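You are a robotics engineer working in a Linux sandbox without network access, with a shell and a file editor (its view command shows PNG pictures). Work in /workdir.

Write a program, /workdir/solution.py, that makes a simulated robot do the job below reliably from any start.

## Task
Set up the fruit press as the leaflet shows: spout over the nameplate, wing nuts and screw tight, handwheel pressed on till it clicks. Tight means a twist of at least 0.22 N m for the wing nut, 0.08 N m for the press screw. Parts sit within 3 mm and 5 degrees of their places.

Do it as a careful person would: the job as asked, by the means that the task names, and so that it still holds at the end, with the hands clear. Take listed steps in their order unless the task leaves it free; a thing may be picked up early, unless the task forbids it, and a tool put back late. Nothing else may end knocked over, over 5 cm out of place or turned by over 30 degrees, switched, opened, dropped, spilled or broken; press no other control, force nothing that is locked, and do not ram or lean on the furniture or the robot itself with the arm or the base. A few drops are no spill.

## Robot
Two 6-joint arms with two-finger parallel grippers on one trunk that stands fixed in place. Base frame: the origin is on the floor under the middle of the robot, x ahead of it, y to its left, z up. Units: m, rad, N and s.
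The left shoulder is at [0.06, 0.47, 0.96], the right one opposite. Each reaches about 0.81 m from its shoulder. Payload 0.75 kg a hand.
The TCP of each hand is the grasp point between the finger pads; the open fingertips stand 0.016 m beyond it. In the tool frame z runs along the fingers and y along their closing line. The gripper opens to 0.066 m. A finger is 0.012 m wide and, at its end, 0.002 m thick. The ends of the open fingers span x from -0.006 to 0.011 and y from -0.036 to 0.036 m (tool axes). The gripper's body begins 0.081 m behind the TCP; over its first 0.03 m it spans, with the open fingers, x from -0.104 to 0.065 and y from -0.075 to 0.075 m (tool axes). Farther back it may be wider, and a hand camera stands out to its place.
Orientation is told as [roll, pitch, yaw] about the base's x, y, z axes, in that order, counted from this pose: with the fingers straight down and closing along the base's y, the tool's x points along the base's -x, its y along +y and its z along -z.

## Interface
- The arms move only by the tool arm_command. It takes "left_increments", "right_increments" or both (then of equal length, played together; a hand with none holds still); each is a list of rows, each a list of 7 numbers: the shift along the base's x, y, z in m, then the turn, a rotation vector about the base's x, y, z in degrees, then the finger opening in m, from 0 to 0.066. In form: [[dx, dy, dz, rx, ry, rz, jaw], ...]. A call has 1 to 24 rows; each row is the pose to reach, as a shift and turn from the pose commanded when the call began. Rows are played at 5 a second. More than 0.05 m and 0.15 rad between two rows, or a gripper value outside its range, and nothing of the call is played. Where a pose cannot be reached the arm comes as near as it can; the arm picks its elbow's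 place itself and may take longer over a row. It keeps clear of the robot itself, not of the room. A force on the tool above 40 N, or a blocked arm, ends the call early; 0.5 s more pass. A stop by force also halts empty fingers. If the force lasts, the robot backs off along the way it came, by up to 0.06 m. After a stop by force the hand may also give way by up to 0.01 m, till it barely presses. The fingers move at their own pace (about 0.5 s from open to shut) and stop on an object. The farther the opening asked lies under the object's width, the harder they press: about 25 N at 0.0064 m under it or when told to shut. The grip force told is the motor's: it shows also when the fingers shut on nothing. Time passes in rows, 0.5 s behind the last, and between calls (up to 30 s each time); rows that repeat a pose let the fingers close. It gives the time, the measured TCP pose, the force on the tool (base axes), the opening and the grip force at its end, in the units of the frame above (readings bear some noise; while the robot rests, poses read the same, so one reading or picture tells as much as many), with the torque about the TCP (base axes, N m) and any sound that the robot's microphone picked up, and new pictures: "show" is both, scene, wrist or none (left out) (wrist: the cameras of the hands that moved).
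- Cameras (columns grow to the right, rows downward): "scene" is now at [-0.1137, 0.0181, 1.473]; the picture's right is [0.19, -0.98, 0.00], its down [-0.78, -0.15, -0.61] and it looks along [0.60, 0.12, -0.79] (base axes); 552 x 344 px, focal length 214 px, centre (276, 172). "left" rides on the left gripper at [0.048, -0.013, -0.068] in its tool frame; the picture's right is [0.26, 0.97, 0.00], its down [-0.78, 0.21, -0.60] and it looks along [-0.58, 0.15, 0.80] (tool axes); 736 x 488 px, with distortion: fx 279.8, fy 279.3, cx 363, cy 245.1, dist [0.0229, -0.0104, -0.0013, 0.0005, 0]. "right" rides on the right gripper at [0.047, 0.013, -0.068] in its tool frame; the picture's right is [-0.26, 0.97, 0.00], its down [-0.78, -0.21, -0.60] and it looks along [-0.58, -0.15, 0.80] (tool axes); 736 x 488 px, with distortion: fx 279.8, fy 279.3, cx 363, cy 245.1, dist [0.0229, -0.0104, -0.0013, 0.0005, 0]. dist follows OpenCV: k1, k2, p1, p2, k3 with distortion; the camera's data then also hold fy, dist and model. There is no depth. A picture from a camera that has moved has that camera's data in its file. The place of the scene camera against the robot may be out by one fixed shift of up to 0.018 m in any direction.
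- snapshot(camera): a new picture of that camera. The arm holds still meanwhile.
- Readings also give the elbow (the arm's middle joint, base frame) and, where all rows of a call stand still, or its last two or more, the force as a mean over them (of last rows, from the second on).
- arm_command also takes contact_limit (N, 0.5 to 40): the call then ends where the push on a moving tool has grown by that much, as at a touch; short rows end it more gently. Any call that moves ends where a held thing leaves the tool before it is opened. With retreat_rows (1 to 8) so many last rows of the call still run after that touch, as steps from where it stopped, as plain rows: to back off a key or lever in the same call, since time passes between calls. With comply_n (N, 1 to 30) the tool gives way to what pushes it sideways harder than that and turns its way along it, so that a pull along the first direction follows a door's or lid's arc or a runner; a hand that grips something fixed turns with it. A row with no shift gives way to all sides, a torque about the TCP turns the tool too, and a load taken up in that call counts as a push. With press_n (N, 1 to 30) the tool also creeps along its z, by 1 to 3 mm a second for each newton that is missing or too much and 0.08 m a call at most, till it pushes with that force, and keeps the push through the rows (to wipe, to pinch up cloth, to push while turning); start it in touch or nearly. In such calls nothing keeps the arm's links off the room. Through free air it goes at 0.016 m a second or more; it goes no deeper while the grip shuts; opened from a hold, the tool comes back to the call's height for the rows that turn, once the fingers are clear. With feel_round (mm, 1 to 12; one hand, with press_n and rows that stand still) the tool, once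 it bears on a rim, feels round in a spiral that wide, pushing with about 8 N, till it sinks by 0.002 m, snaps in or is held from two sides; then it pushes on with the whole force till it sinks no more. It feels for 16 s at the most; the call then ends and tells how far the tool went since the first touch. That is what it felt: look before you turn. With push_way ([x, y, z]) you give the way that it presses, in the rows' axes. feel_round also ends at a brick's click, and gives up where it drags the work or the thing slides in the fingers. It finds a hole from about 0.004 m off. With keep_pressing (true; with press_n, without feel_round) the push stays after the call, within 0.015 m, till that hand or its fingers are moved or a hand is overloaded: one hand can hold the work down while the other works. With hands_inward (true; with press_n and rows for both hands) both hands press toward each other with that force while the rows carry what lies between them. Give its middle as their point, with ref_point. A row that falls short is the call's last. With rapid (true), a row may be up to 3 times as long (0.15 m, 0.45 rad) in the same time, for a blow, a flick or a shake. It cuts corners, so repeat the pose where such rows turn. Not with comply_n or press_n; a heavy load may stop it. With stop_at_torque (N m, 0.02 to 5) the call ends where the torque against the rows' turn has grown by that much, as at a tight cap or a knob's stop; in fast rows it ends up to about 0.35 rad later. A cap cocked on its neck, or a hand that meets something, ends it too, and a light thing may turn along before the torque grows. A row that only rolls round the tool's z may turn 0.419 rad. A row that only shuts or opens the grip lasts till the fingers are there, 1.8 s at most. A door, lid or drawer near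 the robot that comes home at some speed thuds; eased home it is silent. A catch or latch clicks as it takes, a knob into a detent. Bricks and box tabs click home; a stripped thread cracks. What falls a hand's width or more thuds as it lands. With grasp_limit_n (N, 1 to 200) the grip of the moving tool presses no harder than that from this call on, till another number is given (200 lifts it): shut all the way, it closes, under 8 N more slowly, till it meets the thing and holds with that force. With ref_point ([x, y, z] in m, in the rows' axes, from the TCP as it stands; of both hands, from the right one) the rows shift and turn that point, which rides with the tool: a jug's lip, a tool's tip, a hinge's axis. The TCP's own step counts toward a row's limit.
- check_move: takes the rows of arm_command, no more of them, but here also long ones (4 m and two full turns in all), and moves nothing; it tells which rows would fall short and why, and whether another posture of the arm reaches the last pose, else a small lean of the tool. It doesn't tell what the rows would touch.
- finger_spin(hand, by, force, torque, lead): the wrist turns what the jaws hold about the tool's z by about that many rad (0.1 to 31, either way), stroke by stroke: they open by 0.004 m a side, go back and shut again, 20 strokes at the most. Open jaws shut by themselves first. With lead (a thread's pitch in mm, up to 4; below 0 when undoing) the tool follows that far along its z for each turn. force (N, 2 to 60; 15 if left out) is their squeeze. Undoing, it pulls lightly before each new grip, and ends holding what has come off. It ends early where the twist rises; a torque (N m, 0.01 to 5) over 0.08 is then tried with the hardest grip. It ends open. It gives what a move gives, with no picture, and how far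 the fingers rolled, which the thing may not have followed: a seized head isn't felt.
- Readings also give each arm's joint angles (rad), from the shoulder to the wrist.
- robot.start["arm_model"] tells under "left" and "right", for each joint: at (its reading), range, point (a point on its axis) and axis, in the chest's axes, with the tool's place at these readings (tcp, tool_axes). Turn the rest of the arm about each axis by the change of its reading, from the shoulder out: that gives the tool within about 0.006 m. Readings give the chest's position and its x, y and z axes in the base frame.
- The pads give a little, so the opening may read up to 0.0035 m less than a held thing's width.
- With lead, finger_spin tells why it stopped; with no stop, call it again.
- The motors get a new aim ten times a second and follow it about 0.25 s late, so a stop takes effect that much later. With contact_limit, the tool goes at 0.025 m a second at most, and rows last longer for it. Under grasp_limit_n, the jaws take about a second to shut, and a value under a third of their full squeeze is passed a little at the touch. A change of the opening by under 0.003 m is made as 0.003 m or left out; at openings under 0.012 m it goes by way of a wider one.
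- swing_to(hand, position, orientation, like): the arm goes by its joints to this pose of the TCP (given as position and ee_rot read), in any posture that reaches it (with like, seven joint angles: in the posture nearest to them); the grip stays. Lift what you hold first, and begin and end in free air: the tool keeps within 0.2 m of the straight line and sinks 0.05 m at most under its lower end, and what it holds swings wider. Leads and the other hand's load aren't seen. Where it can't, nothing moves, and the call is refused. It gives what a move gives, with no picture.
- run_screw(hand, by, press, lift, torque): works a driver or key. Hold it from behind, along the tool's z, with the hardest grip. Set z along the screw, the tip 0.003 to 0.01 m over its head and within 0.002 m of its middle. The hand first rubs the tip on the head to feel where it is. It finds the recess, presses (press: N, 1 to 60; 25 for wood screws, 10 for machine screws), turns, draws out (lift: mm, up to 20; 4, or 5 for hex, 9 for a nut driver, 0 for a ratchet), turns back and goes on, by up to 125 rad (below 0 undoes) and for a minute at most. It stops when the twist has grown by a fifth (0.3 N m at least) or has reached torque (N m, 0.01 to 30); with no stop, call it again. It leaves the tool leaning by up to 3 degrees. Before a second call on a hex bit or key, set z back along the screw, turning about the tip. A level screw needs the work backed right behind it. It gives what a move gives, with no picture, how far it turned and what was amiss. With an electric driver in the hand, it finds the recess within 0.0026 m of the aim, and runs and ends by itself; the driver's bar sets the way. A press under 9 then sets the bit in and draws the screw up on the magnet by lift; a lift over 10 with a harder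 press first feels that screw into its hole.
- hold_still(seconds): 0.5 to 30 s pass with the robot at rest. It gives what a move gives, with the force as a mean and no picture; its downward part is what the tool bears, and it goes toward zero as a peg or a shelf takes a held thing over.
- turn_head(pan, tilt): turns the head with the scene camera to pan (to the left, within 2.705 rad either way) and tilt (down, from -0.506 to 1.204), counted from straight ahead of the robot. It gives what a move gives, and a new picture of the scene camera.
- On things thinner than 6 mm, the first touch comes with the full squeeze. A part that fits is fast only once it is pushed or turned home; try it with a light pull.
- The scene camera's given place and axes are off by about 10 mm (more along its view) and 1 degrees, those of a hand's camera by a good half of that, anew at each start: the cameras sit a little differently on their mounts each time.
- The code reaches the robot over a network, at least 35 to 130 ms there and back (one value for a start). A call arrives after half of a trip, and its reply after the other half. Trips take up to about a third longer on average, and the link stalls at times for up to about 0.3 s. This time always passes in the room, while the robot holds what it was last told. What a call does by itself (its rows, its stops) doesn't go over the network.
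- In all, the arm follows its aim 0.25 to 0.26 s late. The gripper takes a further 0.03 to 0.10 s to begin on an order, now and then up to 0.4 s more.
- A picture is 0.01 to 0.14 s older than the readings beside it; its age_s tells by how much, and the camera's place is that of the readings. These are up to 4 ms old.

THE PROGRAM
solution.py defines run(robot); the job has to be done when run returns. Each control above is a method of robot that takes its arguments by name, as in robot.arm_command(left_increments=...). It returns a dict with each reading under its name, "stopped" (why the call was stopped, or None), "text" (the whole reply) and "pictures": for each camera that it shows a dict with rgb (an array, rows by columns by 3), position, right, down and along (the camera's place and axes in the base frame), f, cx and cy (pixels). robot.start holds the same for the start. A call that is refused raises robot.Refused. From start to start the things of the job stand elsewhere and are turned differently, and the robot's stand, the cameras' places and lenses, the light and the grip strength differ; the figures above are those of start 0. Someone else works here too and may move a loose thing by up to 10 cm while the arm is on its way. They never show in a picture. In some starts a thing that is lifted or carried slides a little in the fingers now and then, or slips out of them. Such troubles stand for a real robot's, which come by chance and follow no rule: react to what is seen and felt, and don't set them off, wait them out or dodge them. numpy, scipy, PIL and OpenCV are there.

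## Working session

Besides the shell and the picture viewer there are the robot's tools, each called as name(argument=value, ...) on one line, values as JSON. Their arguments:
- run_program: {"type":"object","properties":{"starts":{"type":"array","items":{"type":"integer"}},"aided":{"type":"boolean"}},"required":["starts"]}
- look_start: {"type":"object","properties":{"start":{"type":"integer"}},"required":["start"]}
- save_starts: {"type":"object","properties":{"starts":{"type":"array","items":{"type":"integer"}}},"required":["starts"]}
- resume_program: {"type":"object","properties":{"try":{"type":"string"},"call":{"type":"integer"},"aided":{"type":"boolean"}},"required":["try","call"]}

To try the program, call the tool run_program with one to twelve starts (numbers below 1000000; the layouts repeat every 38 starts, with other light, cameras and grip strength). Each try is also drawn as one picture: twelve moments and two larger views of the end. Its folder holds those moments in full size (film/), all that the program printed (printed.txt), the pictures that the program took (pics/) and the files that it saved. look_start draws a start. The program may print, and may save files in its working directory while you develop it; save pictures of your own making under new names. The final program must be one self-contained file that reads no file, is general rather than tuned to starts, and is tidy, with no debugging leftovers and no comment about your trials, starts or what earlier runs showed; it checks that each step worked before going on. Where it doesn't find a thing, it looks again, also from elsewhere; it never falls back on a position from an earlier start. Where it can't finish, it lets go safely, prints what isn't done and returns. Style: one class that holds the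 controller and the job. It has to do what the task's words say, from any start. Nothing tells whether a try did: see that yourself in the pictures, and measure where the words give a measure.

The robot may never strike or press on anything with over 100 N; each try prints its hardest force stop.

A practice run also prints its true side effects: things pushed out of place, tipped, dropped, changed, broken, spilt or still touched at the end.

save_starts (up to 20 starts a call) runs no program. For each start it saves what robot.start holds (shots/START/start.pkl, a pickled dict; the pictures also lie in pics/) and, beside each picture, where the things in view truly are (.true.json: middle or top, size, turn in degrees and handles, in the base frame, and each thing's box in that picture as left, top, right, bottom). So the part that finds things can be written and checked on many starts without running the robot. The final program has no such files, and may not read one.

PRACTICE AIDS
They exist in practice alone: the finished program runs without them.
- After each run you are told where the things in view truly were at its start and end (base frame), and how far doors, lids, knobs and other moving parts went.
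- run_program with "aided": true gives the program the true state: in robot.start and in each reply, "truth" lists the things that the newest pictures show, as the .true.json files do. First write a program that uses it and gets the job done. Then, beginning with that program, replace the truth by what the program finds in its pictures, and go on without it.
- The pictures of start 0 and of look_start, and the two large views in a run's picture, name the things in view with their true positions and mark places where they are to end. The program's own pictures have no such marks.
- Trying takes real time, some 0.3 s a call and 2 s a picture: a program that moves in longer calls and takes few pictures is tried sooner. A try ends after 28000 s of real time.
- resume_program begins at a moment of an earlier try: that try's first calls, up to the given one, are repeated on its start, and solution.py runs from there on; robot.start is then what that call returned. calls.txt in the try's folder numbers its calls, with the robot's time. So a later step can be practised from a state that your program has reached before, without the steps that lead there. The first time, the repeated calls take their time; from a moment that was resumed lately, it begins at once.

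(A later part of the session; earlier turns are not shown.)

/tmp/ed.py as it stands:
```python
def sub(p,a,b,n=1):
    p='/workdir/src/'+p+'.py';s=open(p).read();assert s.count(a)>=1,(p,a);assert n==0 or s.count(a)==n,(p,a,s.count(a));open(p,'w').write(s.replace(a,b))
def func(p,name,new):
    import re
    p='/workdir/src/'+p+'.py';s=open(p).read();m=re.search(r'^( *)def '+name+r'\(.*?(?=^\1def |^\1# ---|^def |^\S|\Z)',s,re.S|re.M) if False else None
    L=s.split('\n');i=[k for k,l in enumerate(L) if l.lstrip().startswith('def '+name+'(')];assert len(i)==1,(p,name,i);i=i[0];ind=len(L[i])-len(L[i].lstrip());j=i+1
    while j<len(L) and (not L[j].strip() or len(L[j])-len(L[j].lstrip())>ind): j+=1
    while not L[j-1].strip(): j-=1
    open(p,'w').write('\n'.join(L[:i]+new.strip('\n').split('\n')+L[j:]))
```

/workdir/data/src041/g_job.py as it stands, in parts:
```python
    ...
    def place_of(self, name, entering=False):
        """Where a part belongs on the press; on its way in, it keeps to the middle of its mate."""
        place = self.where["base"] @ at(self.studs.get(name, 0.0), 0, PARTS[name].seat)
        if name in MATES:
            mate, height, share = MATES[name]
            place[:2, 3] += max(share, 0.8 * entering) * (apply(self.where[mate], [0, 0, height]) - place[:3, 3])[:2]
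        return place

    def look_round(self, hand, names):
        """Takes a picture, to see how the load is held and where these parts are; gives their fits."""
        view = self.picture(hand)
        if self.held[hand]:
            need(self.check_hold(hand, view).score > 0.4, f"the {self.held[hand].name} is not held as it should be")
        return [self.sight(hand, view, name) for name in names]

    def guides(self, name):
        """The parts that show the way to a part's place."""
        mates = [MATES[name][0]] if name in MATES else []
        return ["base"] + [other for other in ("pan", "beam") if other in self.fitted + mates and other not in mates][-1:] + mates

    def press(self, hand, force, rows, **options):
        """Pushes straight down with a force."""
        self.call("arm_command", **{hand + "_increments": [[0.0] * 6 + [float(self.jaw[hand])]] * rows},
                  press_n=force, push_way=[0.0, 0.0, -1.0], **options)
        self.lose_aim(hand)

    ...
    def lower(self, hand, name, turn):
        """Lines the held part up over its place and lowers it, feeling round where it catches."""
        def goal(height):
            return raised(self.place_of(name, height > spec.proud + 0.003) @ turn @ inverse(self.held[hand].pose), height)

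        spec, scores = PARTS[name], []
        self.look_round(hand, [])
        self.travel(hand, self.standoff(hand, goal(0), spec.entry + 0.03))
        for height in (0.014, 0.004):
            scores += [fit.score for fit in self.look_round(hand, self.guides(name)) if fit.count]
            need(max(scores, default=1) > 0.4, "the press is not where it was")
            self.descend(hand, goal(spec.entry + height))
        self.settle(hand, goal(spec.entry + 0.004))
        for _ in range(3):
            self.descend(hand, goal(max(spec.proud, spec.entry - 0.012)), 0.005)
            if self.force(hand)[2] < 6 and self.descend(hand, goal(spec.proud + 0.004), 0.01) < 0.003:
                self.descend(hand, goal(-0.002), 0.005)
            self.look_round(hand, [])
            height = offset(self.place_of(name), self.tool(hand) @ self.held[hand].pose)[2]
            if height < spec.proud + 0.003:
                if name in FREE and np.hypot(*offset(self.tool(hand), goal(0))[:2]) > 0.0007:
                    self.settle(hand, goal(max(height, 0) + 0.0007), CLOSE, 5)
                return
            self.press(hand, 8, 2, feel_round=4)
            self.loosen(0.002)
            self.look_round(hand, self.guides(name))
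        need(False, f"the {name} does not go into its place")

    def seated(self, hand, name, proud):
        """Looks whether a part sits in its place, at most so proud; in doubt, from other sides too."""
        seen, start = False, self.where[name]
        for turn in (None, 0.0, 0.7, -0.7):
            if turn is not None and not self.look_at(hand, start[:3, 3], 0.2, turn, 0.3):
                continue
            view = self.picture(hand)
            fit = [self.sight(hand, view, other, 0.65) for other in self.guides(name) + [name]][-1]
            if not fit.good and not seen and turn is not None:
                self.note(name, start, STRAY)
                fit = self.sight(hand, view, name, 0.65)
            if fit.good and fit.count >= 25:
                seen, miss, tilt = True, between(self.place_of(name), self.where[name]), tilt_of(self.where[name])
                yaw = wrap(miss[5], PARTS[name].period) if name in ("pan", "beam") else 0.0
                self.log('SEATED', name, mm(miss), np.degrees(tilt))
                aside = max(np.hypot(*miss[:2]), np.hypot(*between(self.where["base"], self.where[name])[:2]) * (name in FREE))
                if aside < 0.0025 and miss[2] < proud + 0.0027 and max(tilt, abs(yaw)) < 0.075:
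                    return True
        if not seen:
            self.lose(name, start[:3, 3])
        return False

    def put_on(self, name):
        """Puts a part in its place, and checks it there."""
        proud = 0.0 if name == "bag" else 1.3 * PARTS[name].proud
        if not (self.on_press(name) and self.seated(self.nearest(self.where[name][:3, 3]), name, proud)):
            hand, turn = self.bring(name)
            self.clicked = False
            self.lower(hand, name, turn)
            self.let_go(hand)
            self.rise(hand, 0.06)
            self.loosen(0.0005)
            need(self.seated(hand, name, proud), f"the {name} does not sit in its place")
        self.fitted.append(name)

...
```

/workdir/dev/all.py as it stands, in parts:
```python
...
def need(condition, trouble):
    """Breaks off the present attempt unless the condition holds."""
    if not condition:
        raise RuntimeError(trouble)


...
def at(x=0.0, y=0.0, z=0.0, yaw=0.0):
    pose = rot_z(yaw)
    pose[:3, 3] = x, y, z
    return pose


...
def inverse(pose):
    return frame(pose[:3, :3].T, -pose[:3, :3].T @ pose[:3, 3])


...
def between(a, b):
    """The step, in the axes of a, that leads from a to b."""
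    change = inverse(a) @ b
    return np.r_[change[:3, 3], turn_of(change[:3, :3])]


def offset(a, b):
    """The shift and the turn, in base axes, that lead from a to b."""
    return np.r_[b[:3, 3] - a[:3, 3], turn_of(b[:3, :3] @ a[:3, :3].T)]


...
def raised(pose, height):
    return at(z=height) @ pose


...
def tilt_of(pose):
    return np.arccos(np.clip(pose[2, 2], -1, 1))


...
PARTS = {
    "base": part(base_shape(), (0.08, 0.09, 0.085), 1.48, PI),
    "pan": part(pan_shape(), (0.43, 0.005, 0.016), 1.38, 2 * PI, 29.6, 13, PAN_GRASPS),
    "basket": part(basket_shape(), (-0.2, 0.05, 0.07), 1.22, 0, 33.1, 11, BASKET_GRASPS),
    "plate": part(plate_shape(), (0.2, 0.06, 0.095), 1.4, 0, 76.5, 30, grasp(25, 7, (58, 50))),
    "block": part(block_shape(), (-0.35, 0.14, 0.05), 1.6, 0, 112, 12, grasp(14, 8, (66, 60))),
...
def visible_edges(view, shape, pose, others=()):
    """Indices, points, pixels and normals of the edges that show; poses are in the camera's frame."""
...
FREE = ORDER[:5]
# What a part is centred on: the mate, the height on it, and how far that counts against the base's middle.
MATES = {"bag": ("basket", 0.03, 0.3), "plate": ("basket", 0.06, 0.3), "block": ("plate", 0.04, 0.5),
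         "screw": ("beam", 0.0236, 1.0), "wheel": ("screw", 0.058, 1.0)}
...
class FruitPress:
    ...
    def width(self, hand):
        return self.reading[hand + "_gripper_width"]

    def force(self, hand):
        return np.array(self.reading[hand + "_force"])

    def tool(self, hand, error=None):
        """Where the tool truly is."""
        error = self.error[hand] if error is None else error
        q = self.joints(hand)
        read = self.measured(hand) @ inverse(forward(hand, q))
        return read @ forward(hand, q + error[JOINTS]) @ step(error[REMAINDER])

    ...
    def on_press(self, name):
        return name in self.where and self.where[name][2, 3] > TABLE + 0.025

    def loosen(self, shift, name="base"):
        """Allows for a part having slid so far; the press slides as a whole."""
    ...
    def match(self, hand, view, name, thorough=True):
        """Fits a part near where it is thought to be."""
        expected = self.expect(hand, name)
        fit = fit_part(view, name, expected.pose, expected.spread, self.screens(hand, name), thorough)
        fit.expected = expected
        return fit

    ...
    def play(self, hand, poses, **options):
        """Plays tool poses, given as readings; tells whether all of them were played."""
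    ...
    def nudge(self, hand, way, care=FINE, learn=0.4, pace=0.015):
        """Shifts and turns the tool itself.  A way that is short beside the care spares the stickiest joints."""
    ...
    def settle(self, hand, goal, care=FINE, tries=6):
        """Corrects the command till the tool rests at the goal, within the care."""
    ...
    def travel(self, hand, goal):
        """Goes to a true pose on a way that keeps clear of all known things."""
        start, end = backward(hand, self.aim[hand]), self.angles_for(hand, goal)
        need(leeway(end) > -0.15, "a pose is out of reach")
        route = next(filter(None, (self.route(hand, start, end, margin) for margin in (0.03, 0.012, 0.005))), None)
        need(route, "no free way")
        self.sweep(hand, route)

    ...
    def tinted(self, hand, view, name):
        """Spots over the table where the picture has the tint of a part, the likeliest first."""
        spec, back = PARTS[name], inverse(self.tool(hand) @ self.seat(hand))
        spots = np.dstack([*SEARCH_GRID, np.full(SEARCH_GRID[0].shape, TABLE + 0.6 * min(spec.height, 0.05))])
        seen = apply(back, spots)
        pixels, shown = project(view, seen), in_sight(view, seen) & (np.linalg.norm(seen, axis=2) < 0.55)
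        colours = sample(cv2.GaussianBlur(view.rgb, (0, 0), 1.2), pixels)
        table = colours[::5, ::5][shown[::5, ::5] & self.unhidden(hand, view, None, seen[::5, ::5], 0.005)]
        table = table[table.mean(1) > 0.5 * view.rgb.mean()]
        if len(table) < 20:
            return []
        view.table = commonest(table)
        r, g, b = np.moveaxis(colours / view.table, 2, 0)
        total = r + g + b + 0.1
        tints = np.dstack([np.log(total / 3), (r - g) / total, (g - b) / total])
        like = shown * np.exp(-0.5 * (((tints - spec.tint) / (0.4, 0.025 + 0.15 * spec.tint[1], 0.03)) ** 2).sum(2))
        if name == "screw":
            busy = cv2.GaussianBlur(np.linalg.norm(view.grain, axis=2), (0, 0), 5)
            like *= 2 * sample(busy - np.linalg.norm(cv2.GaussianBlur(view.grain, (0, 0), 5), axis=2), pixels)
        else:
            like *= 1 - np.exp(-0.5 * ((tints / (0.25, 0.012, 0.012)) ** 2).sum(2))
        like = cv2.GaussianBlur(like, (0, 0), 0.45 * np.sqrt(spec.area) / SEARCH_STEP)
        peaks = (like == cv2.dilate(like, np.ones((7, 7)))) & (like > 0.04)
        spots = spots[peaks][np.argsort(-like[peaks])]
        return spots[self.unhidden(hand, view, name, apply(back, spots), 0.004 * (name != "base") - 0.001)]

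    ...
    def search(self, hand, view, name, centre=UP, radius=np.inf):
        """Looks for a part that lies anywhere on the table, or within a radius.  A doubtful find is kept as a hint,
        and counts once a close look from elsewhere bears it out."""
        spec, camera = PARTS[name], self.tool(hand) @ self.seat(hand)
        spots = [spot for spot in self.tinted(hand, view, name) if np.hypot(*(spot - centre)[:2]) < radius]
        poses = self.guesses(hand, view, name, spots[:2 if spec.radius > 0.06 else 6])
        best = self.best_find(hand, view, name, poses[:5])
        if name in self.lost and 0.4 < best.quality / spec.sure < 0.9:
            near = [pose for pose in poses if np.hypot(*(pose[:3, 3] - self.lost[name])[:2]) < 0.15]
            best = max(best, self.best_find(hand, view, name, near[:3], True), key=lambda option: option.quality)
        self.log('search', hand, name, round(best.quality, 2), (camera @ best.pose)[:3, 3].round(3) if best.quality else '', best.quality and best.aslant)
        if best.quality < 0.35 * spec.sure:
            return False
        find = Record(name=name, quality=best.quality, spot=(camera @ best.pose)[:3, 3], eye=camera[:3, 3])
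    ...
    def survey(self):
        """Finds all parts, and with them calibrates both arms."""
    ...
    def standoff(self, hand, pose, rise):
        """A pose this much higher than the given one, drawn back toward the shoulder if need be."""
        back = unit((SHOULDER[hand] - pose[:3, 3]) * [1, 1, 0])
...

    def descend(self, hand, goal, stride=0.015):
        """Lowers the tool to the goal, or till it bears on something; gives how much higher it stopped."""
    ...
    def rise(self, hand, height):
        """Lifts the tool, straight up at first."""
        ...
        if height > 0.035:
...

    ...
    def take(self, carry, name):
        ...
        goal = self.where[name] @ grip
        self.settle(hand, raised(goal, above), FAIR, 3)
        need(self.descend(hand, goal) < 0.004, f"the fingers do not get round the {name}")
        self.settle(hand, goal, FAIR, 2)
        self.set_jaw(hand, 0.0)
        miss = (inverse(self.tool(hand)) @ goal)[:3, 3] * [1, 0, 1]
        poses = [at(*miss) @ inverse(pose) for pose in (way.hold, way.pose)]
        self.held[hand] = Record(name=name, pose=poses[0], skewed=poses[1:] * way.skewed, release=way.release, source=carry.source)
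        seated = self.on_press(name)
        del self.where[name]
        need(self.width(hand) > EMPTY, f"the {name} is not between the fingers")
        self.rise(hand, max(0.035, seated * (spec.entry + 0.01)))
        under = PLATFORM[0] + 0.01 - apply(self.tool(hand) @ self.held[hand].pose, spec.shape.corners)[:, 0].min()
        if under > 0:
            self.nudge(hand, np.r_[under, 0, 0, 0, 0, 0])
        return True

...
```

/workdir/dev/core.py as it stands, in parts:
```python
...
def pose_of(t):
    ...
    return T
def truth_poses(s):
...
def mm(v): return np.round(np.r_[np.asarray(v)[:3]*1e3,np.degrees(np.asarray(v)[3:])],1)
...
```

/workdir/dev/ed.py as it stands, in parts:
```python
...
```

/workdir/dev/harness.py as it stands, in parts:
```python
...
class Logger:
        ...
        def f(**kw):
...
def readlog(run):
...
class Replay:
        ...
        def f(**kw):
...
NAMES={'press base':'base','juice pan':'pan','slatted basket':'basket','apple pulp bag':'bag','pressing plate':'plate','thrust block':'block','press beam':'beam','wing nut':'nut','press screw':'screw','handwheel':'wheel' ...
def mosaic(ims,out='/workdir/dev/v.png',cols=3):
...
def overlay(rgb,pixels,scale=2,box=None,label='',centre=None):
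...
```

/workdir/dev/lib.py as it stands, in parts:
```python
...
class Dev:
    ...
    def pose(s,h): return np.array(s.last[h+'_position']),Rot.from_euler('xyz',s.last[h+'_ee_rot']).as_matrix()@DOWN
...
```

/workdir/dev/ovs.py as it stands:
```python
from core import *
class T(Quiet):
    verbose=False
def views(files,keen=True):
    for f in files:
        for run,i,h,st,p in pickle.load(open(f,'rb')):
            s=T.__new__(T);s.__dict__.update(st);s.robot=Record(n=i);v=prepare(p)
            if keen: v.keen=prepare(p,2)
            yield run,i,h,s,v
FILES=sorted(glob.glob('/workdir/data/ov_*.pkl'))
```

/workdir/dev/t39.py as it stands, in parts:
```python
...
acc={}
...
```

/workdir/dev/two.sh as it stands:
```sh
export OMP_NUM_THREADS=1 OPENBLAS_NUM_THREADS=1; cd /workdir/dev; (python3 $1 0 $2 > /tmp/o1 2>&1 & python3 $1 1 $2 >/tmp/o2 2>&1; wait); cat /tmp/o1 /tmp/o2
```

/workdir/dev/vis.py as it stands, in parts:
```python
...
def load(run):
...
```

```bash
cd /workdir/dev; python3 - <<'EOF'
from ed import *
sub('e_find','0.45 * np.sqrt(spec.area) / SEARCH_STEP','max(0.45 * np.sqrt(spec.area), 0.5 * spec.radius) / SEARCH_STEP')
sub('e_find','spots[:2 if spec.radius > 0.06 else 6]','spots[:3 if spec.radius > 0.06 else 6]')
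EOF
sh two.sh t39.py | grep "beam\|base\|pan\|screw\|nut"; time sh two.sh t33.py 040,041
```

```text
base 40 first 40 top2 40 top6 40 none 0 d 0.032
beam 22 first 22 top2 22 top6 22 none 0 d 0.035
nut 62 first 28 top2 45 top6 62 none 0 d 0.006
pan 23 first 19 top2 23 top6 23 none 0 d 0.01
screw 29 first 23 top2 27 top6 27 none 2 d 0.017
base 40 first 40 top2 40 top6 40 none 0 d 0.034
beam 23 first 21 top2 21 top6 21 none 2 d 0.032
nut 70 first 18 top2 43 top6 70 none 0 d 0.005
pan 25 first 9 top2 25 top6 25 none 0 d 0.013
screw 21 first 19 top2 20 top6 20 none 1 d 0.016
228 19 s worst (10, 'plate') [] screw 1.18
239 15 s worst (9, 'wheel') [] screw 1.46
245 13 s worst (5, 'wheel') [] screw 1.09
248 12 s worst (3, 'nut1') [] screw 1.28
250 14 s worst (8, 'wheel') [] screw 1.3
252 16 s worst (6, 'screw') [] screw 1.34
254 13 s worst (884, 'nut1') [] screw 1.03
256 13 s worst (6, 'plate') [] screw 1.26
233 16 s worst (7, 'basket') [] screw 1.0
243 15 s worst (3, 'plate') [] screw 1.24
247 13 s worst (7, 'plate') [] screw 1.34
249 13 s worst (10, 'plate') [] screw 1.34
251 16 s worst (13, 'pan') [] screw 1.12
253 15 s worst (366, 'nut2') [] screw 1.4
255 19 s worst (5, 'plate') [] screw 1.1
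277 15 s worst (8, 'wheel') [] screw 1.4
real	2m3.732s
user	3m54.871s
sys	0m1.369s
```

```bash
cd /workdir/dev; cat > t40.py <<'EOF'
from core import *
os.chdir('/tmp');ims=[]
class T(Quiet):
    verbose=False
    def search(s,h,v,n,*a):
        r=super().search(h,v,n,*a)
        if r and n in sys.argv[2]:
            e=min(np.linalg.norm(offset(P[m],s.where[n])[:2]) for m in P if m.rstrip('12')==n.rstrip('12'));f=s.match(h,v,n);print(S,n,s.where[n][:3,3],round(e,3),f.score,f.likeness,f.count,f.share,np.linalg.norm(f.pose[:3,3]))
            if e>.04: ims.append(overlay(v.rgb.clip(0,255).astype(np.uint8),visible_edges(v,PARTS[n].shape,f.pose)[2],3,(500,400),n))
        return r
for run in sys.argv[1].split(','):
    S=int(run.split('start')[1]);P=truth_poses(S);r=Replay(run,30);s=T(r)
    try: s.survey()
    except End: pass
mosaic(ims,cols=2)
EOF
python3 t40.py 041_start254,041_start253 nut1nut2
```

```text
254 nut1 [0.5175 0.5678 0.74  ] 0.898 0.8966089 0.5852327830668312 97 1.0 0.4369264816672584
254 nut2 [ 0.4731 -0.3239  0.74  ] 0.008 0.8796012 0.6021542639957999 106 1.0 0.43113122794215775
253 nut1 [0.2224 0.0851 0.74  ] 0.005 0.85294116 0.6190530530314615 102 1.0 0.38934497846410776
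253 nut2 [ 0.5531 -0.0808  0.74  ] 0.366 0.9263158 0.6197105397818885 95 1.0106382978723405 0.4654787445501225
```

View /workdir/dev/v.png

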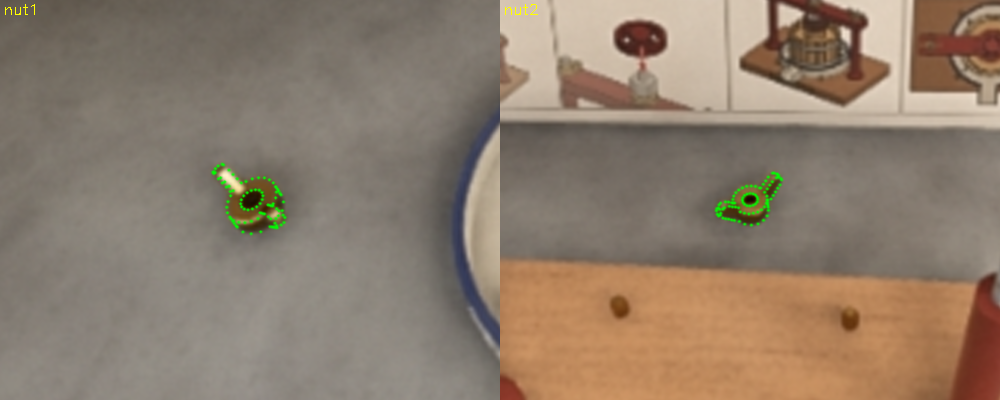

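```bash
cd /workdir/dev; awk '$1>=910 && $1<=976' ../runs/041_start249/dev.txt | grep -v "sight.*\(base\|pan\|basket\|plate\|block\|beam\|bag\|nut\|screw\|holder\)" | cut -c1-170; python3 - <<'EOF'
from core import *
d,L=readlog('041_start249');last=None
for n in range(910,1000):
    r=L[n][2];T={t['name']:t for t in r.get('truth',[])}
    if 'handwheel' in T:
        t=T['handwheel'];v=(t['centre'],t['tilt'])
        if v!=last: print(n,v,r.get('right_position'),r.get('right_gripper_width'),r.get('left_position'))
        last=v
EOF
```

```text
910 SEATED screw [   0.2    0.7   -0.2   -0.6   -0.3 -143.2] 0.5991427432972523
910 MARK screwt 1473.0 [([0.0, 0.0, 37.0], 0.913, 0)]
910 PLAN wheel right last 0.6 lean 12.0 drawback 0.0 0.2 s
914 sight right wheel 0.92 128 1.2 True [-1.2  0.7  0.1]
916 sight right wheel 0.89 128 0.4 True [0.  0.1 0.2]
917 settle True 1 [ 1.6  0.5  7.2 -0.3 -0.2  0.1] -> [ 0.8  0.6 -0.8 -0.   0.   0.2]
920 descend 3 [-0.   0.   0.3  0.  -0.1 -0.1] [2.1 0.1 0.9]
920 settle True 0 [-0.   0.   0.3  0.  -0.1 -0.1] -> [-0.   0.   0.3  0.  -0.1 -0.1]
923 hold wheel 0.88 118 [ 0.1 -0.3  0.7 -0.2 -0.2 -0. ] w 0.0542
924 STOP ['heard: thud', 'stopped in row 5 (right hand): the held thing left the tool; the commanded pose is now the measured one']
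924 TROUBLE put on the wheel the arm was stopped on its way
934 search right wheel 1.88 [ 0.482 -0.346  0.74 ] False
934 PLAN wheel right last 0.45 lean 12.0 drawback 0.0 0.2 s
936 sight right wheel 0.92 128 0.8 True [-0.5 -0.1  0.8]
938 sight right wheel 0.88 128 0.6 True [0.1 0.  0.4]
939 settle True 1 [ 2.   0.3  9.3  0.1 -0.4 -0.1] -> [ 0.9 -0.1  0.8  0.  -0.4  0. ]
942 descend 3 [ 0.9  0.1 -0.1 -0.1 -0.2  0.2] [1.2 0.3 1.6]
942 settle True 0 [ 0.9  0.1 -0.1 -0.1 -0.2  0.2] -> [ 0.9  0.1 -0.1 -0.1 -0.2  0.2]
945 hold wheel 0.88 123 [-0.1  0.1  0.6  0.4 -0.4 -0. ] w 0.0553
947 hold wheel 0.77 123 [-0.1 -0.1  0.2 -0.4 -0.1  0. ] w 0.0553
948 descend 1 [ 0.9 -0.5 -0.2 -0.1  0.  -0.1] [2.  1.5 0.3]
949 hold wheel 0.8 124 [-0.  -0.  -0.  -0.1  0.  -0. ] w 0.0553
950 descend 1 [-0.3  0.5 -0.3 -0.2  0.1 -0.1] [5.  8.5 0.6]
950 settle True 0 [-0.3  0.5 -0.3 -0.2  0.1 -0.1] -> [-0.3  0.5 -0.3 -0.2  0.1 -0.1]
953 descend 3 [ 0.1  0.9  9.   0.7 -0.2 -0.1] [0.8 0.9 8.7]
954 hold wheel 0.79 124 [-0.1  0.   0.1  0.   0.   0. ] w 0.0553
956 hold wheel 0.9 128 [-0.3  0.1  3.   0.2  0.8 -0. ] w 0.0553
957 descend 1 [ 0.4 -0.   8.3  0.  -0.4 -0.1] [ -7.3 -10.5  15.6]
958 hold wheel 0.8 128 [-0.4 -0.1  0.8  0.  -0.1  0. ] w 0.0553
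960 hold wheel 0.91 128 [-0.5 -0.   2.8  0.2 -0.9  0. ] w 0.0551
962 descend 2 [ 1.5  1.2  4.   0.3 -0.6  0.1] [ 1.  -4.1  8.3]
963 hold wheel 0.88 119 [-1.2  1.2  5.5  8.3  0.2  0. ] w 0.0522
964 STOP ['the right tool went since the first touch: [0.0019, 0.0041, -0.012]', 'stopped in row 2 (right hand): it sank and bears again, or is held from two sides; the c
965 hold wheel 0.2 78 [0. 0. 0. 0. 0. 0.] w 0.0272
965 TROUBLE put on the wheel the wheel is not held as it should be
969 hold wheel 0.29 77 [0. 0. 0. 0. 0. 0.] w 0.0254
970 STOP ['stops so far: 1, the hardest at 40 N', 'stopped in row 5 (right hand): the force on the tool passed its limit at 40 N (the readings are from after the']
970 TROUBLE put on the wheel the arm was stopped on its way
971 STOP ['heard: thud', 'stops so far: 1, the hardest at 40 N']
972 STOP ['stops so far: 1, the hardest at 40 N', 'stopped in row 3 (right hand): the held thing left the tool; the commanded pose is now the measured one']
972 TROUBLE put on the wheel the hand was stopped
910 ([0.43, -0.38, 0.75], 0) None None None
922 ([0.429, -0.379, 0.783], 0) [0.4265, -0.378, 0.7901] 0.0542 [0.3082, 0.4727, 1.0843]
924 ([0.478, -0.352, 0.751], 174) [0.4414, -0.3713, 0.9218] 0.0 [0.3081, 0.4727, 1.0843]
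925 ([0.478, -0.351, 0.75], 180) [0.4413, -0.3711, 0.922] 0.0 [0.308, 0.4726, 1.0842]
944 ([0.479, -0.35, 0.783], 180) [0.4784, -0.3487, 0.7902] 0.0553 [0.3102, 0.4737, 1.081]
946 ([0.365, 0.015, 0.987], 179) [0.3674, 0.0128, 0.9941] 0.0553 [0.31, 0.4737, 1.081]
948 ([0.365, 0.018, 0.972], 179) [0.368, 0.0149, 0.9788] 0.0553 [0.31, 0.4737, 1.081]
950 ([0.364, 0.019, 0.962], 179) [0.3671, 0.0157, 0.9689] 0.0553 [0.3099, 0.4737, 1.0809]
951 ([0.364, 0.018, 0.956], 179) [0.3667, 0.0151, 0.9625] 0.0553 [0.3099, 0.4737, 1.0809]
952 ([0.365, 0.019, 0.956], 180) [0.3674, 0.0162, 0.9626] 0.0553 [0.3099, 0.4737, 1.0809]
955 ([0.364, 0.017, 0.956], 180) [0.3672, 0.0147, 0.959] 0.0553 [0.3095, 0.4737, 1.0811]
959 ([0.365, 0.017, 0.956], 180) [0.3681, 0.0152, 0.9554] 0.0551 [0.3093, 0.4737, 1.0813]
961 ([0.365, 0.018, 0.957], 171) [0.3693, 0.0176, 0.9511] 0.0524 [0.3093, 0.4737, 1.0813]
964 ([0.368, 0.027, 0.968], 113) [0.371, 0.0217, 0.9385] 0.0272 [0.3093, 0.4737, 1.0813]
967 ([0.366, 0.027, 0.968], 113) [0.3686, 0.0208, 0.9394] 0.0268 [0.3093, 0.4737, 1.0814]
968 ([0.358, 0.024, 0.975], 113) [0.3598, 0.016, 0.9462] 0.0254 [0.3093, 0.4737, 1.0814]
970 ([0.367, 0.068, 0.932], 74) [0.3602, 0.0117, 0.9469] 0.0247 [0.3093, 0.4737, 1.0814]
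971 ([0.671, 0.164, 0.768], 90) [0.3602, 0.0117, 0.9469] 0.0247 [0.3093, 0.4737, 1.0814]
972 ([0.666, 0.164, 0.768], 90) [0.3597, 0.0151, 0.9564] 0.0 [0.3093, 0.4737, 1.0814]
```

```bash
cd /workdir/dev; cat > slips.py <<'EOF'
from core import *
tot=0
for d in sorted(glob.glob('/workdir/runs/0[345]*_start*')):
    run=d.split('/')[-1]
    if run[:3]<sys.argv[1] or not os.path.exists(d+'/dev.txt'): continue
    txt=open(d+'/dev.txt').read();tot+=txt.count('PLAN')>3
    if 'left the tool' not in txt: continue
    d,L=readlog(run)
    for n in range(len(L)):
        if 'left the tool' in L[n][2]['text']:
            h='left' if 'left hand' in str(L[n][2]['stopped']) else 'right';m=n-1
            while h+'_position' not in L[m][2]: m-=1
            p0=np.array(L[m][2][h+'_position']);T=L[m][2].get('truth') or []
            if not T: print(run,n,'no truth');continue
            t0=min(T,key=lambda t:np.linalg.norm(t['centre']-p0)-.04*(t['name'] in('juice pan','slatted basket') and t['centre'][2]>.78))
            k=min(n+3,len(L)-1);t1=[t for t in L[k][2].get('truth') or [] if t['name']==t0['name']];t1=min(t1,key=lambda t:np.linalg.norm(np.array(t['centre'])-t0['centre'])) if t1 else None
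            print(run,n,t0['name'],'row',L[n][2]['stopped'].split()[3],'z',L[n][2][h+'_position'][2],'from',t0['centre'],'to',t1 and (t1['centre'],t1['tilt']))
print(tot,'runs')
EOF
python3 slips.py 033
```

```text
033_start10 124 press base row 3 z 0.8203 from [0.436, 0.061, 0.833] to ([0.433, 0.059, 0.833], 0)
033_start24 66 press base row 3 z 0.8339 from [0.506, -0.042, 0.833] to ([0.501, -0.044, 0.833], 0)
035_start117 579 wing nut row 4 z 0.9692 from [0.391, 0.055, 0.923] to ([0.381, 0.059, 0.923], 0)
037_start115 726 press screw row 6 z 0.9176 from [0.365, -0.218, 0.784] to ([0.343, -0.197, 0.751], 79)
037_start118 242 juice pan row 4 z 0.8221 from [0.562, 0.34, 0.778] to ([0.564, 0.334, 0.752], 0)
037_start132 243 slatted basket row 8 z 0.9747 from [0.307, -0.497, 0.807] to ([0.423, -0.471, 0.775], 0)
038_start160 156 slatted basket row 10 z 1.0061 from [0.52, -0.296, 0.805] to ([0.558, -0.189, 0.775], 0)
038_start160 291 thrust block row 12 z 0.964 from [0.235, 0.273, 0.786] to ([0.283, 0.172, 0.753], 0)
038_start161 138 juice pan row 4 z 0.7958 from [0.494, 0.365, 0.752] to ([0.49, 0.365, 0.752], 0)
038_start161 158 juice pan row 5 z 0.7982 from [0.482, 0.365, 0.752] to ([0.483, 0.369, 0.752], 0)
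038_start161 452 wing nut row 4 z 0.7913 from [0.37, 0.164, 0.75] to ([0.372, 0.159, 0.75], 0)
038_start162 66 press screw row 5 z 0.8378 from [0.443, -0.051, 0.782] to ([0.487, -0.128, 0.751], 79)
038_start162 218 juice pan row 5 z 0.8991 from [0.616, 0.433, 0.781] to ([0.588, 0.453, 0.758], 4)
038_start165 641 wing nut row 24 z 0.9243 from [0.402, -0.157, 0.916] to ([0.398, -0.159, 0.916], 0)
039_start198 711 press screw row 4 z 0.79 from [0.424, -0.514, 0.751] to ([0.407, -0.499, 0.751], 79)
039_start200 438 press beam row 11 z 0.9146 from [0.432, 0.532, 0.782] to ([0.509, 0.302, 0.752], 0)
041_start247 783 press screw row 6 z 0.8548 from [0.313, -0.463, 0.782] to ([0.458, -0.516, 0.751], 79)
041_start249 924 handwheel row 5 z 0.9218 from [0.429, -0.379, 0.783] to ([0.478, -0.351, 0.75], 180)
041_start249 972 press screw row 3 z 0.9564 from [0.352, 0.007, 0.913] to ([0.351, 0.007, 0.913], 0)
041_start251 350 juice pan row 5 z 0.7983 from [0.614, 0.319, 0.752] to ([0.61, 0.32, 0.752], 0)
041_start251 542 juice pan row 5 z 0.8557 from [0.601, 0.318, 0.782] to ([0.61, 0.298, 0.752], 0)
041_start253 821 press screw row 4 z 0.7989 from [0.282, -0.401, 0.751] to ([0.315, -0.41, 0.751], 79)
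041_start253 1001 handwheel row 4 z 0.7929 from [0.264, -0.281, 0.75] to ([0.267, -0.276, 0.75], 0)
041_start256 718 wing nut row 7 z 0.9091 from [0.511, -0.395, 0.782] to ([0.52, -0.278, 0.75], 0)
40 runs
```

```bash
cd /workdir/dev; awk '$1>=160 && $1<=232' ../runs/041_start253/dev.txt | grep -v "sight.*\(base\|pan\)" | cut -c1-130; python3 trace.py 041_start253 bag,basket 165 | head -24
```

```text
160 hold bag 0.92 67 [-0.  0.  0.  0. -0. -0.] w 0.0172
160 sight right basket 0.79 81 0.2 True [-0.  -0.   0.1]
161 descend 1 [-0.5 -0.2  0.8 -0.1  0.1  0. ] [ 4.3  6.3 -1.4]
161 settle True 0 [-0.5 -0.2  0.8 -0.1  0.1  0. ] -> [-0.5 -0.2  0.8 -0.1  0.1  0. ]
164 descend 3 [-0.7 -0.4  0.7 -0.4  0.2  0.1] [-3.9 -5.4 -2.3]
170 descend 6 [-0.1 -0.5 -0.5 -0.2 -0.1 -0.1] [-2.3 -3.4 -2. ]
175 descend 5 [ 1.1  0.3  3.9  0.2 -0.1  0.1] [-2.1 -3.8  6.6]
176 hold bag 0.85 63 [-0.6  0.1 -0.   0.2  0.7 -0. ] w 0.0172
181 settle False 5 [ 1.2  0.4 -0.7  0.2  0.6  0.1] -> [-1.6  0.4 -1.  -0.2  0.2  0.3]
185 sight right basket 0.76 136 0.5 True [ 0.  -0.1  0.1]
185 sight right bag 0.87 80 1.8 True [-3.  -0.1  0.5]
185 SEATED bag [  1.1  -4.6   2.   -1.8   1.6 120.3] 2.114528726059804
187 sight right basket 0.72 159 0.9 True [ 0.  -0.1 -0.1]
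187 sight right bag 0.97 36 1.1 True [ 0.2  0.  -0. ]
187 SEATED bag [  1.   -4.5   1.9  -1.5   1.4 120.2] 1.7831611897283672
187 TROUBLE put on the bag the bag does not sit in its place
194 sight right basket 0.82 162 0.5 True [-0.2 -0.3  0.4]
194 sight right bag 0.88 68 0.9 True [0.1 0.1 0.1]
194 SEATED bag [  0.8  -4.4   2.   -1.3   1.4 119.6] 1.673600978601974
196 sight right basket 0.75 162 1.1 True [ 0.1  0.1 -0.4]
196 sight right bag 0.94 36 0.7 True [ 0.1  0.  -0.1]
196 SEATED bag [  0.8  -4.3   1.9  -1.2   1.2 119.4] 1.504376449843235
196 PLAN bag right last 0.2 lean 0.0 drawback 0.0 8.7 s
198 sight right bag 0.81 86 1.1 True [-0.6 -0.  -0.7]
200 sight right bag 0.92 81 0.8 True [ 0.3 -0.   0.5]
201 settle True 1 [ 0.3 -0.1  6.6  0.2 -0.2 -0. ] -> [-0.3 -0.8 -1.1  0.1 -0.2 -0.1]
204 descend 3 [ 0.3 -0.4 -0.1 -0.1 -0.   0. ] [0.4 1.  1.5]
204 settle True 0 [ 0.3 -0.4 -0.1 -0.1 -0.   0. ] -> [ 0.3 -0.4 -0.1 -0.1 -0.   0. ]
208 hold bag 0.91 66 [ 1.6  0.2 -0.5  0.9 -0.6  0. ] w 0.0172
210 hold bag 0.92 66 [-0.   0.1  0.   0.1  0.1 -0. ] w 0.0172
210 sight right basket 0.76 73 0.4 True [-1.1 -0.9  0. ]
211 descend 1 [ 0.3 -0.6  0.2 -0.2  0.  -0. ] [ 6.2  7.5 -2.8]
212 hold bag 0.93 66 [ 0.6 -0.3 -0.2 -0.9 -2.  -0. ] w 0.0172
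212 sight right basket 0.8 66 0.4 True [-1.1 -0.9  0. ]
215 descend 3 [-0.3  0.2 -0.   0.1 -0.  -0.1] [1.7 1.4 0.2]
215 settle True 0 [-0.3  0.2 -0.   0.1 -0.  -0.1] -> [-0.3  0.2 -0.   0.1 -0.  -0.1]
220 descend 5 [-0.8 -0.4 -1.9 -0.1  0.2  0.4] [ 1.1  1.6 -0.4]
226 descend 6 [ 0.5 -0.   0.2 -0.  -0.   0. ] [-0.1  1.1 -0.5]
229 descend 3 [ 0.8  0.2  3.3  0.1 -0.2 -0.1] [-0.1 -0.3  9.8]
230 hold bag 0.88 67 [ 0.1 -0.1 -0.1 -0.3 -0.1 -0. ] w 0.0172
231 settle True 1 [ 0.8  0.6 -0.7 -0.2 -0.4 -0.1] -> [ 0.1 -0.3 -0.9 -0.2  0.   0.2]
165 basket [ -1.   -0.2  73.  809.    0. ]
165 bag [ -1.   -0.2  59.  852.    2. ]
166 bag [ -1.   -0.2  59.  841.    2. ]
167 bag [ -1.2   0.7  59.  832.    2. ]
168 bag [ -1.2   0.7  59.  823.    2. ]
169 bag [  0.   0.  59. 816.   2.]
170 bag [  0.   0.  59. 813.   2.]
171 bag [  0.2  -1.   59.  808.    1. ]
172 bag [ -1.   -0.2  59.  805.    1. ]
181 bag [ -0.5  -2.2  59.  804.    0. ]
206 basket [  1.4  -1.7  73.  809.    0. ]
206 bag [  2.8  -3.4  59.  821.    1. ]
207 bag [  0.7  -2.9  59.  879.    0. ]
209 bag [  0.   0.  60. 904.   1.]
211 bag [  2.4  -1.5  59.  887.    2. ]
213 bag [  1.4  -1.7  60.  880.    1. ]
215 bag [  1.4  -1.7  59.  877.    1. ]
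216 bag [  0.4  -1.9  59.  873.    1. ]
217 bag [  1.4  -1.7  59.  869.    1. ]
218 bag [  1.6  -2.7  59.  864.    1. ]
219 bag [  1.4  -1.7  59.  862.    1. ]
220 bag [  2.6  -2.5  60.  859.    1. ]
221 bag [  1.4  -1.7  60.  852.    1. ]
222 bag [  2.4  -1.5  59.  841.    1. ]
```

```bash
cd /workdir/dev; cat > acc.py <<'EOF'
"true offsets of the free parts when placed and at the end (mm, against the studs' middle), with the estimates"
from core import *
import re
for d in sorted(glob.glob(f'/workdir/runs/{sys.argv[1]}_start*'),key=lambda d:int(d.split('start')[1])):
    run=d.split('/')[-1];d,L=readlog(run);txt=open(d+'/dev.txt').read();out=[]
    def rel(n0,n1,name):
        v=[]
        for n in range(n1,n0,-1):
            T={t['name']:t for t in L[n][2].get('truth') or []};k=[k for k in T if NAMES.get(k)==name]
            if k and 'press base' in T and T[k[0]]['centre'][2]>.775:
                v.append(mm(between(pose_of(T['press base'])@at(0,.0005),pose_of(T[k[0]])))[:2])
                if len(v)>2: break
        return np.mean(v,0) if v else np.array([np.nan]*2)
    for name in FREE:
        m=re.search(r'(\d+) MARK '+name+'p',txt)
        if not m: continue
        n=int(m.group(1));a=rel(n-4,n,name);b=rel(n,len(L)-1,name);st=pickle.load(open(f'{d}/state_{name}p.pkl','rb'));e=mm(between(st['where']['base'],st['where'][name]))[:2]
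        out.append(f"{name} {np.hypot(*a):.1f}>{np.hypot(*b):.1f} e{np.hypot(*(e-a)):.1f}")
    print(run[9:],' | '.join(out))
EOF
python3 acc.py 040; python3 acc.py 041; grep -h -A1 "^[0-9]* hold \(pan\|basket\|bag\|plate\|block\)" ../runs/04[01]*/dev.txt | grep settle | awk '{gsub(/[][]/," "); printf "%s %s %.1f>%.1f; ", $3,$4,sqrt($5^2+$6^2),sqrt($12^2+$13^2)}'
```

```text
228 pan 0.9>1.5 e1.1 | basket 1.2>2.7 e0.9 | bag 1.2>1.3 e0.7 | plate 0.5>1.9 e0.2 | block 1.1>1.6 e0.6
233 pan 0.5>0.5 e0.9 | basket 1.1>1.1 e0.7 | bag 1.8>1.8 e0.9 | plate 0.5>3.2 e0.4 | block 1.2>3.9 e0.4
239 
243 pan 0.5>0.5 e0.2 | basket 0.5>1.1 e0.7 | bag 0.5>0.5 e0.4 | plate 0.5>0.5 e0.6 | block 0.5>0.5 e0.3
245 
247 pan 1.3>1.3 e0.9 | basket 0.5>1.1 e1.2 | bag 1.5>0.5 e0.8 | plate 0.5>2.0 e0.7 | block 1.8>2.0 e0.9
248 
249 pan 0.9>1.7 e0.7 | basket 2.1>1.8 e1.3 | bag 1.1>1.2 e0.4 | plate 0.5>1.5 e0.6 | block 0.5>2.5 e0.9
250 pan 0.9>1.2 e0.9 | basket 0.5>1.3 e0.4 | bag 0.9>1.6 e0.2 | plate 0.9>1.5 e0.3 | block 0.5>0.5 e0.5
251 
252 pan 0.8>0.8 e0.9 | basket 1.8>1.2 e1.0 | bag 0.5>0.5 e1.3 | plate 2.0>1.2 e0.5 | block 0.5>1.2 e1.1
253 pan 1.7>0.9 e0.7 | basket 1.2>1.7 e1.0 | bag 3.1>2.4 e2.3 | plate 1.5>1.5 e2.1 | block 1.5>1.5 e0.1
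254 pan 0.7>0.7 e0.8 | basket 1.2>1.2 e0.7 | bag 0.5>0.5 e0.3 | plate 0.5>0.5 e0.4 | block 0.5>0.5 e1.0
255 pan 0.4>0.4 e0.9 | basket 0.5>0.5 e0.6 | bag 1.2>2.2 e0.5 | plate 0.5>1.4 e0.3 | block 0.5>0.5 e0.8
256 pan 0.4>1.2 e0.4 | basket 1.6>1.3 e0.3 | bag 0.6>0.5 e1.2 | plate 1.3>1.3 e1.7 | block 1.3>1.9 e0.8
277 pan 0.4>0.4 e0.5 | basket 0.5>0.5 e1.0 | bag 1.9>1.9 e1.6 | plate 0.5>0.5 e1.3 | block 0.5>0.5 e0.8
False 5 2.1>0.8; False 5 0.9>0.2; False 5 0.7>0.6; False 5 1.3>0.6; True 2 1.0>0.4; False 5 0.8>1.4; False 5 0.8>0.7; False 5 1.2>0.7; True 5 1.4>0.3; False 5 1.4>0.5; True 2 0.8>0.4; True 5 0.7>0.4; True 4 1.7>0.4; True 4 1.6>0.4; False 5 0.9>0.9; False 5 1.2>0.8; True 3 1.5>0.4; True 4 1.1>0.4; False 5 0.9>1.4; False 5 1.4>0.6; True 4 1.2>0.4; False 5 1.9>0.8; True 3 1.8>0.4; True 5 0.9>0.4; False 5 1.0>1.4; False 5 1.4>0.8; False 5 1.3>1.6; True 1 1.0>0.3; False 5 1.5>0.5; False 5 1.3>0.5; True 2 1.4>0.3; True 3 0.9>0.1; True 1 1.4>0.5; False 5 1.5>1.2; False 5 1.3>1.4; True 1 0.7>0.4; False 5 1.0>1.2; True 4 1.0>0.4; True 3 1.1>0.4; False 5 1.0>0.6; True 1 1.2>0.2; 
```

```bash
cd /workdir/dev; f(){ awk -v a=$2 -v b=$3 '$1>=a && $1<=b' ../runs/041_start$1/dev.txt | grep -v "sight.*\(base\|pan\)" | cut -c1-130; }; f 253 298 320; python3 trace.py 041_start253 plate,block 298 | head -8; f 256 336 357;  python3 trace.py 041_start256 bag,basket 336 | head -6; f 255 868 912 | grep -v more
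```

```text
301 descend 5 [-0.1 -0.2  0.8 -0.1 -0.1  0. ] [-0.2  1.6  1.2]
301 descend 0 [-0.2 -0.6 -3.2 -0.1 -0.1  0. ] [-0.2  1.6  1.2]
302 descend 1 [-0.2 -0.1  0.7 -0.   0.1 -0.1] [-3.4  4.6  1.7]
303 hold block 0.83 104 [ 0.1 -0.   0.  -0.1 -0.5  0. ] w 0.0486
307 sight left plate 0.07 30 0.1 False [0. 0. 0.]
307 sight left block 0.87 106 0.6 True [0.2 0.9 0.5]
307 SEATED block [ 0.3 -2.5 -0.7 -0.4  0.3 45.1] 0.5499024754970504
309 sight left plate 0.19 28 0.2 False [0. 0. 0.]
309 sight left block 0.9 106 1.3 True [0.3 0.2 0. ]
309 SEATED block [ 0.2 -2.5 -0.7 -0.5  0.3 44.8] 0.5791751270781318
311 sight left plate 0.49 31 0.4 False [0. 0. 0.]
311 sight left block 0.96 106 1.4 True [0.1 0.3 0.5]
311 SEATED block [-0.  -2.6 -0.3 -0.5  0.6 44.3] 0.7584729464258527
313 sight left plate 0.26 26 0.2 False [0. 0. 0.]
313 sight left block 0.88 106 0.6 True [-0.2 -0.   0.1]
313 SEATED block [ 0.  -2.7 -0.2 -0.5  0.6 44.6] 0.820184042661274
313 TROUBLE put on the block the block does not sit in its place
298 plate [   0.2   -1.  -128.   839.     0. ]
298 block [ -0.5  -2.2 -98.  874.    1. ]
299 block [ -0.5  -2.2 -98.  869.    0. ]
301 block [  0.4  -1.9 -98.  867.    0. ]
302 block [ -0.3  -3.1 -98.  865.    0. ]
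336 plate [   0.7   -2.9 -128.   839.     0. ]
337 block [  1.9  -3.7 -98.  898.    1. ]
339 block [  0.4  -1.9 -96.  904.    0. ]
337 descend 3 [ 1.   0.   2.8  0.  -0.1  0.1] [0.3 0.2 6.4]
338 hold bag 0.8 66 [-0.   0.   0.1  0.2  0.4  0. ] w 0.0171
343 settle False 5 [ 1.3  0.2 -0.7 -0.2  0.3  0.1] -> [-1.1  0.8 -0.2 -0.  -0.1  0. ]
347 sight right basket 0.81 122 1.7 True [ 0.1 -0.1  0.5]
347 sight right bag 0.87 95 1.7 True [-1.1 -0.3 -2.6]
347 SEATED bag [  1.4   1.5  -1.2   1.5   0.8 -74.9] 1.643256264303546
349 sight right basket 0.69 162 0.6 True [-0. -0. -0.]
349 sight right bag 1.0 44 5.0 True [-0.1 -0.1  1.8]
349 SEATED bag [  1.4   1.7   0.5   1.3   0.8 -73.8] 1.5005412570313155
349 TROUBLE put on the bag the bag does not sit in its place
356 sight right basket 0.84 162 0.5 True [-0.2 -0.2  0.4]
356 sight right bag 0.8 70 0.7 True [0.  0.1 0.1]
356 SEATED bag [  1.4   1.6   0.6   1.3   0.7 -73.8] 1.3949592184865243
336 basket [  1.    1.7  23.  809.    0. ]
336 bag [  0.   0. 142. 804.   0.]
343 bag [  1.8   1.3 142.  804.    0. ]
368 bag [ -0.3   3.6 142.  823.    1. ]
369 bag [  0.5   0.9 142.  879.    1. ]
371 bag [  0.   0. 137. 896.   1.]
883 STROKE 1.43 0.42 0.9 [-2.1 -1.2 -0.1] 0.0159
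886 sight right beam 0.82 62 0.6 True [ 0.1 -0.5 -0.3]
886 sight right nut2 0.73 67 0.8 True [ 0.2  0.6 -0. ]
889 sight right beam 0.72 103 1.2 True [ 0.  -0.1 -0.6]
889 sight right nut2 0.64 75 0.3 False [0. 0. 0.]
891 sight right beam 0.76 168 0.9 True [-0.1  0.1 -0.2]
891 sight right nut2 0.56 74 0.4 False [0. 0. 0.]
891 sight right nut2 0.67 65 1.0 True [-0.5  0.4 -3.3]
891 SEATED nut2 [ -0.2   0.1  -3.7  -3.2  -4.3 -88. ] 4.757779213047465
893 sight right beam 0.81 144 1.3 True [-0.1  0.3 -0.4]
893 sight right nut2 0.69 68 0.8 True [-1.1 -0.4  1.7]
893 SEATED nut2 [ -0.1  -1.1  -2.1  -3.8  -4.7 -87.9] 5.413678675802458
895 sight right beam 0.74 85 0.4 True [ 0.  -0.1 -0. ]
895 sight right nut2 0.73 69 0.8 True [ 0.4 -0.4  0.3]
895 SEATED nut2 [ -0.1  -1.1  -2.1  -3.5  -4.7 -88.1] 5.204670042090173
895 TROUBLE tighten the nut2 the nut2 binds short of its seat
902 sight right beam 0.79 135 1.0 True [ 0.5 -0.7 -0.3]
902 sight right nut2 0.69 75 0.8 True [-0.3 -0.7  0.3]
903 settle True 1 [ 0.8  1.4 20.   0.  -0.1  1. ] -> [0.2 0.6 0.9 0.1 0.1 0.1]
906 descend 3 [-0.7  0.1  0.4 -0.3  0.1 -0.1] [ 0.1 -0.1  1.1]
906 settle True 0 [-0.7  0.1  0.4 -0.3  0.1 -0.1] -> [-0.7  0.1  0.4 -0.3  0.1 -0.1]
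908 STOP ['stopped in row 5 (right hand): the torque grew by the amount asked; the commanded pose is now the measured one']
```

```bash
cd /workdir/dev; python3 - <<'EOF'
from ed import *
func('g_job','lower','''
    def held_over(self, hand, name, turn, height):
        """The tool pose that holds a part so high over its place."""
        place = self.place_of(name, height > PARTS[name].proud + 0.003)
        return raised(place @ turn @ inverse(self.held[hand].pose), height)

    def line_up(self, hand, name, turn):
        """Carries the held part to just above its place."""
        goal, entry, scores = functools.partial(self.held_over, hand, name, turn), PARTS[name].entry, []
        self.travel(hand, self.standoff(hand, goal(0), entry + 0.03))
        for height in (0.014, 0.004):
            scores += [fit.score for fit in self.look_round(hand, self.guides(name)) if fit.count]
            need(max(scores, default=1) > 0.4, "the press is not where it was")
            self.descend(hand, goal(entry + height))
        self.settle(hand, goal(entry + 0.004))

    def lower(self, hand, name, turn):
        """Lowers the held part into its place, feeling round where it catches, and centres it within its play."""
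        goal, spec = functools.partial(self.held_over, hand, name, turn), PARTS[name]
        for _ in range(3):
            self.descend(hand, goal(max(spec.proud, spec.entry - 0.012)), 0.005)
            if self.force(hand)[2] < 6 and self.descend(hand, goal(spec.proud + 0.004), 0.01) < 0.003:
                self.descend(hand, goal(-0.002), 0.005)
            self.look_round(hand, [])
            height = offset(self.place_of(name), self.tool(hand) @ self.held[hand].pose)[2]
            if height < spec.proud + 0.003:
                for _ in range(8 * (name in FREE)):
                    miss = offset(self.tool(hand), goal(min(max(height, 0) + 0.001, spec.proud + 0.003)))
                    if np.hypot(*miss[:2]) > 0.0008 or abs(miss[5]) > 0.03:
                        self.nudge(hand, miss, CLOSE)
                return
            self.press(hand, 8, 2, feel_round=4)
            self.loosen(0.002)
            self.look_round(hand, self.guides(name))
        need(False, f"the {name} does not go into its place")
''')
sub('g_job','''            self.lower(hand, name, turn)
''','''            self.look_round(hand, [])
            if not self.in_seat(name, self.tool(hand) @ self.held[hand].pose):
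                self.line_up(hand, name, turn)
            self.lower(hand, name, turn)
''')
sub('g_job','''    def look_round(self''','''    def in_seat(self, name, pose):
        """Whether a part at this pose is down in its place, and at most has to be centred there."""
        miss = offset(self.place_of(name), pose) if name in FREE and self.fitted == list(ORDER[:ORDER.index(name)]) else np.ones(6)
        return np.hypot(*miss[:2]) < 0.006 and miss[2] < 0.004 and tilt_of(pose) < 0.075

    def look_round(self''')
sub('f_skill','''        seated = self.on_press(name)
        del self.where[name]
        need(self.width(hand) > EMPTY, f"the {name} is not between the fingers")
        self.rise(hand, max(0.035, seated * (spec.entry + 0.01)))
''','''        height = max(0.035, self.on_press(name) * (spec.entry + 0.01))
        del self.where[name]
        need(self.width(hand) > EMPTY, f"the {name} is not between the fingers")
        if not (carry.last and self.in_seat(name, carry.source) and abs(offset(carry.source, carry.goal)[5]) < 0.2):
            self.rise(hand, height)
''')
sub('g_job','max(tilt, abs(yaw)) < 0.075:','max(tilt, abs(yaw)) < (0.13 if name in NUTS else 0.075):')
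sub('d_const','"block": ("plate", 0.04, 0.5)','"block": ("plate", 0.04, 0.3)')
EOF
sed -n '/def put_on/,/def twist/p' ../src/g_job.py
```

```text
    def put_on(self, name):
        """Puts a part in its place, and checks it there."""
        proud = 0.0 if name == "bag" else 1.3 * PARTS[name].proud
        if not (self.on_press(name) and self.seated(self.nearest(self.where[name][:3, 3]), name, proud)):
            hand, turn = self.bring(name)
            self.clicked = False
            self.look_round(hand, [])
            if not self.in_seat(name, self.tool(hand) @ self.held[hand].pose):
                self.line_up(hand, name, turn)
            self.lower(hand, name, turn)
            self.let_go(hand)
            self.rise(hand, 0.06)
            self.loosen(0.0005)
            need(self.seated(hand, name, proud), f"the {name} does not sit in its place")
        self.fitted.append(name)

    def twist(self, hand):
```

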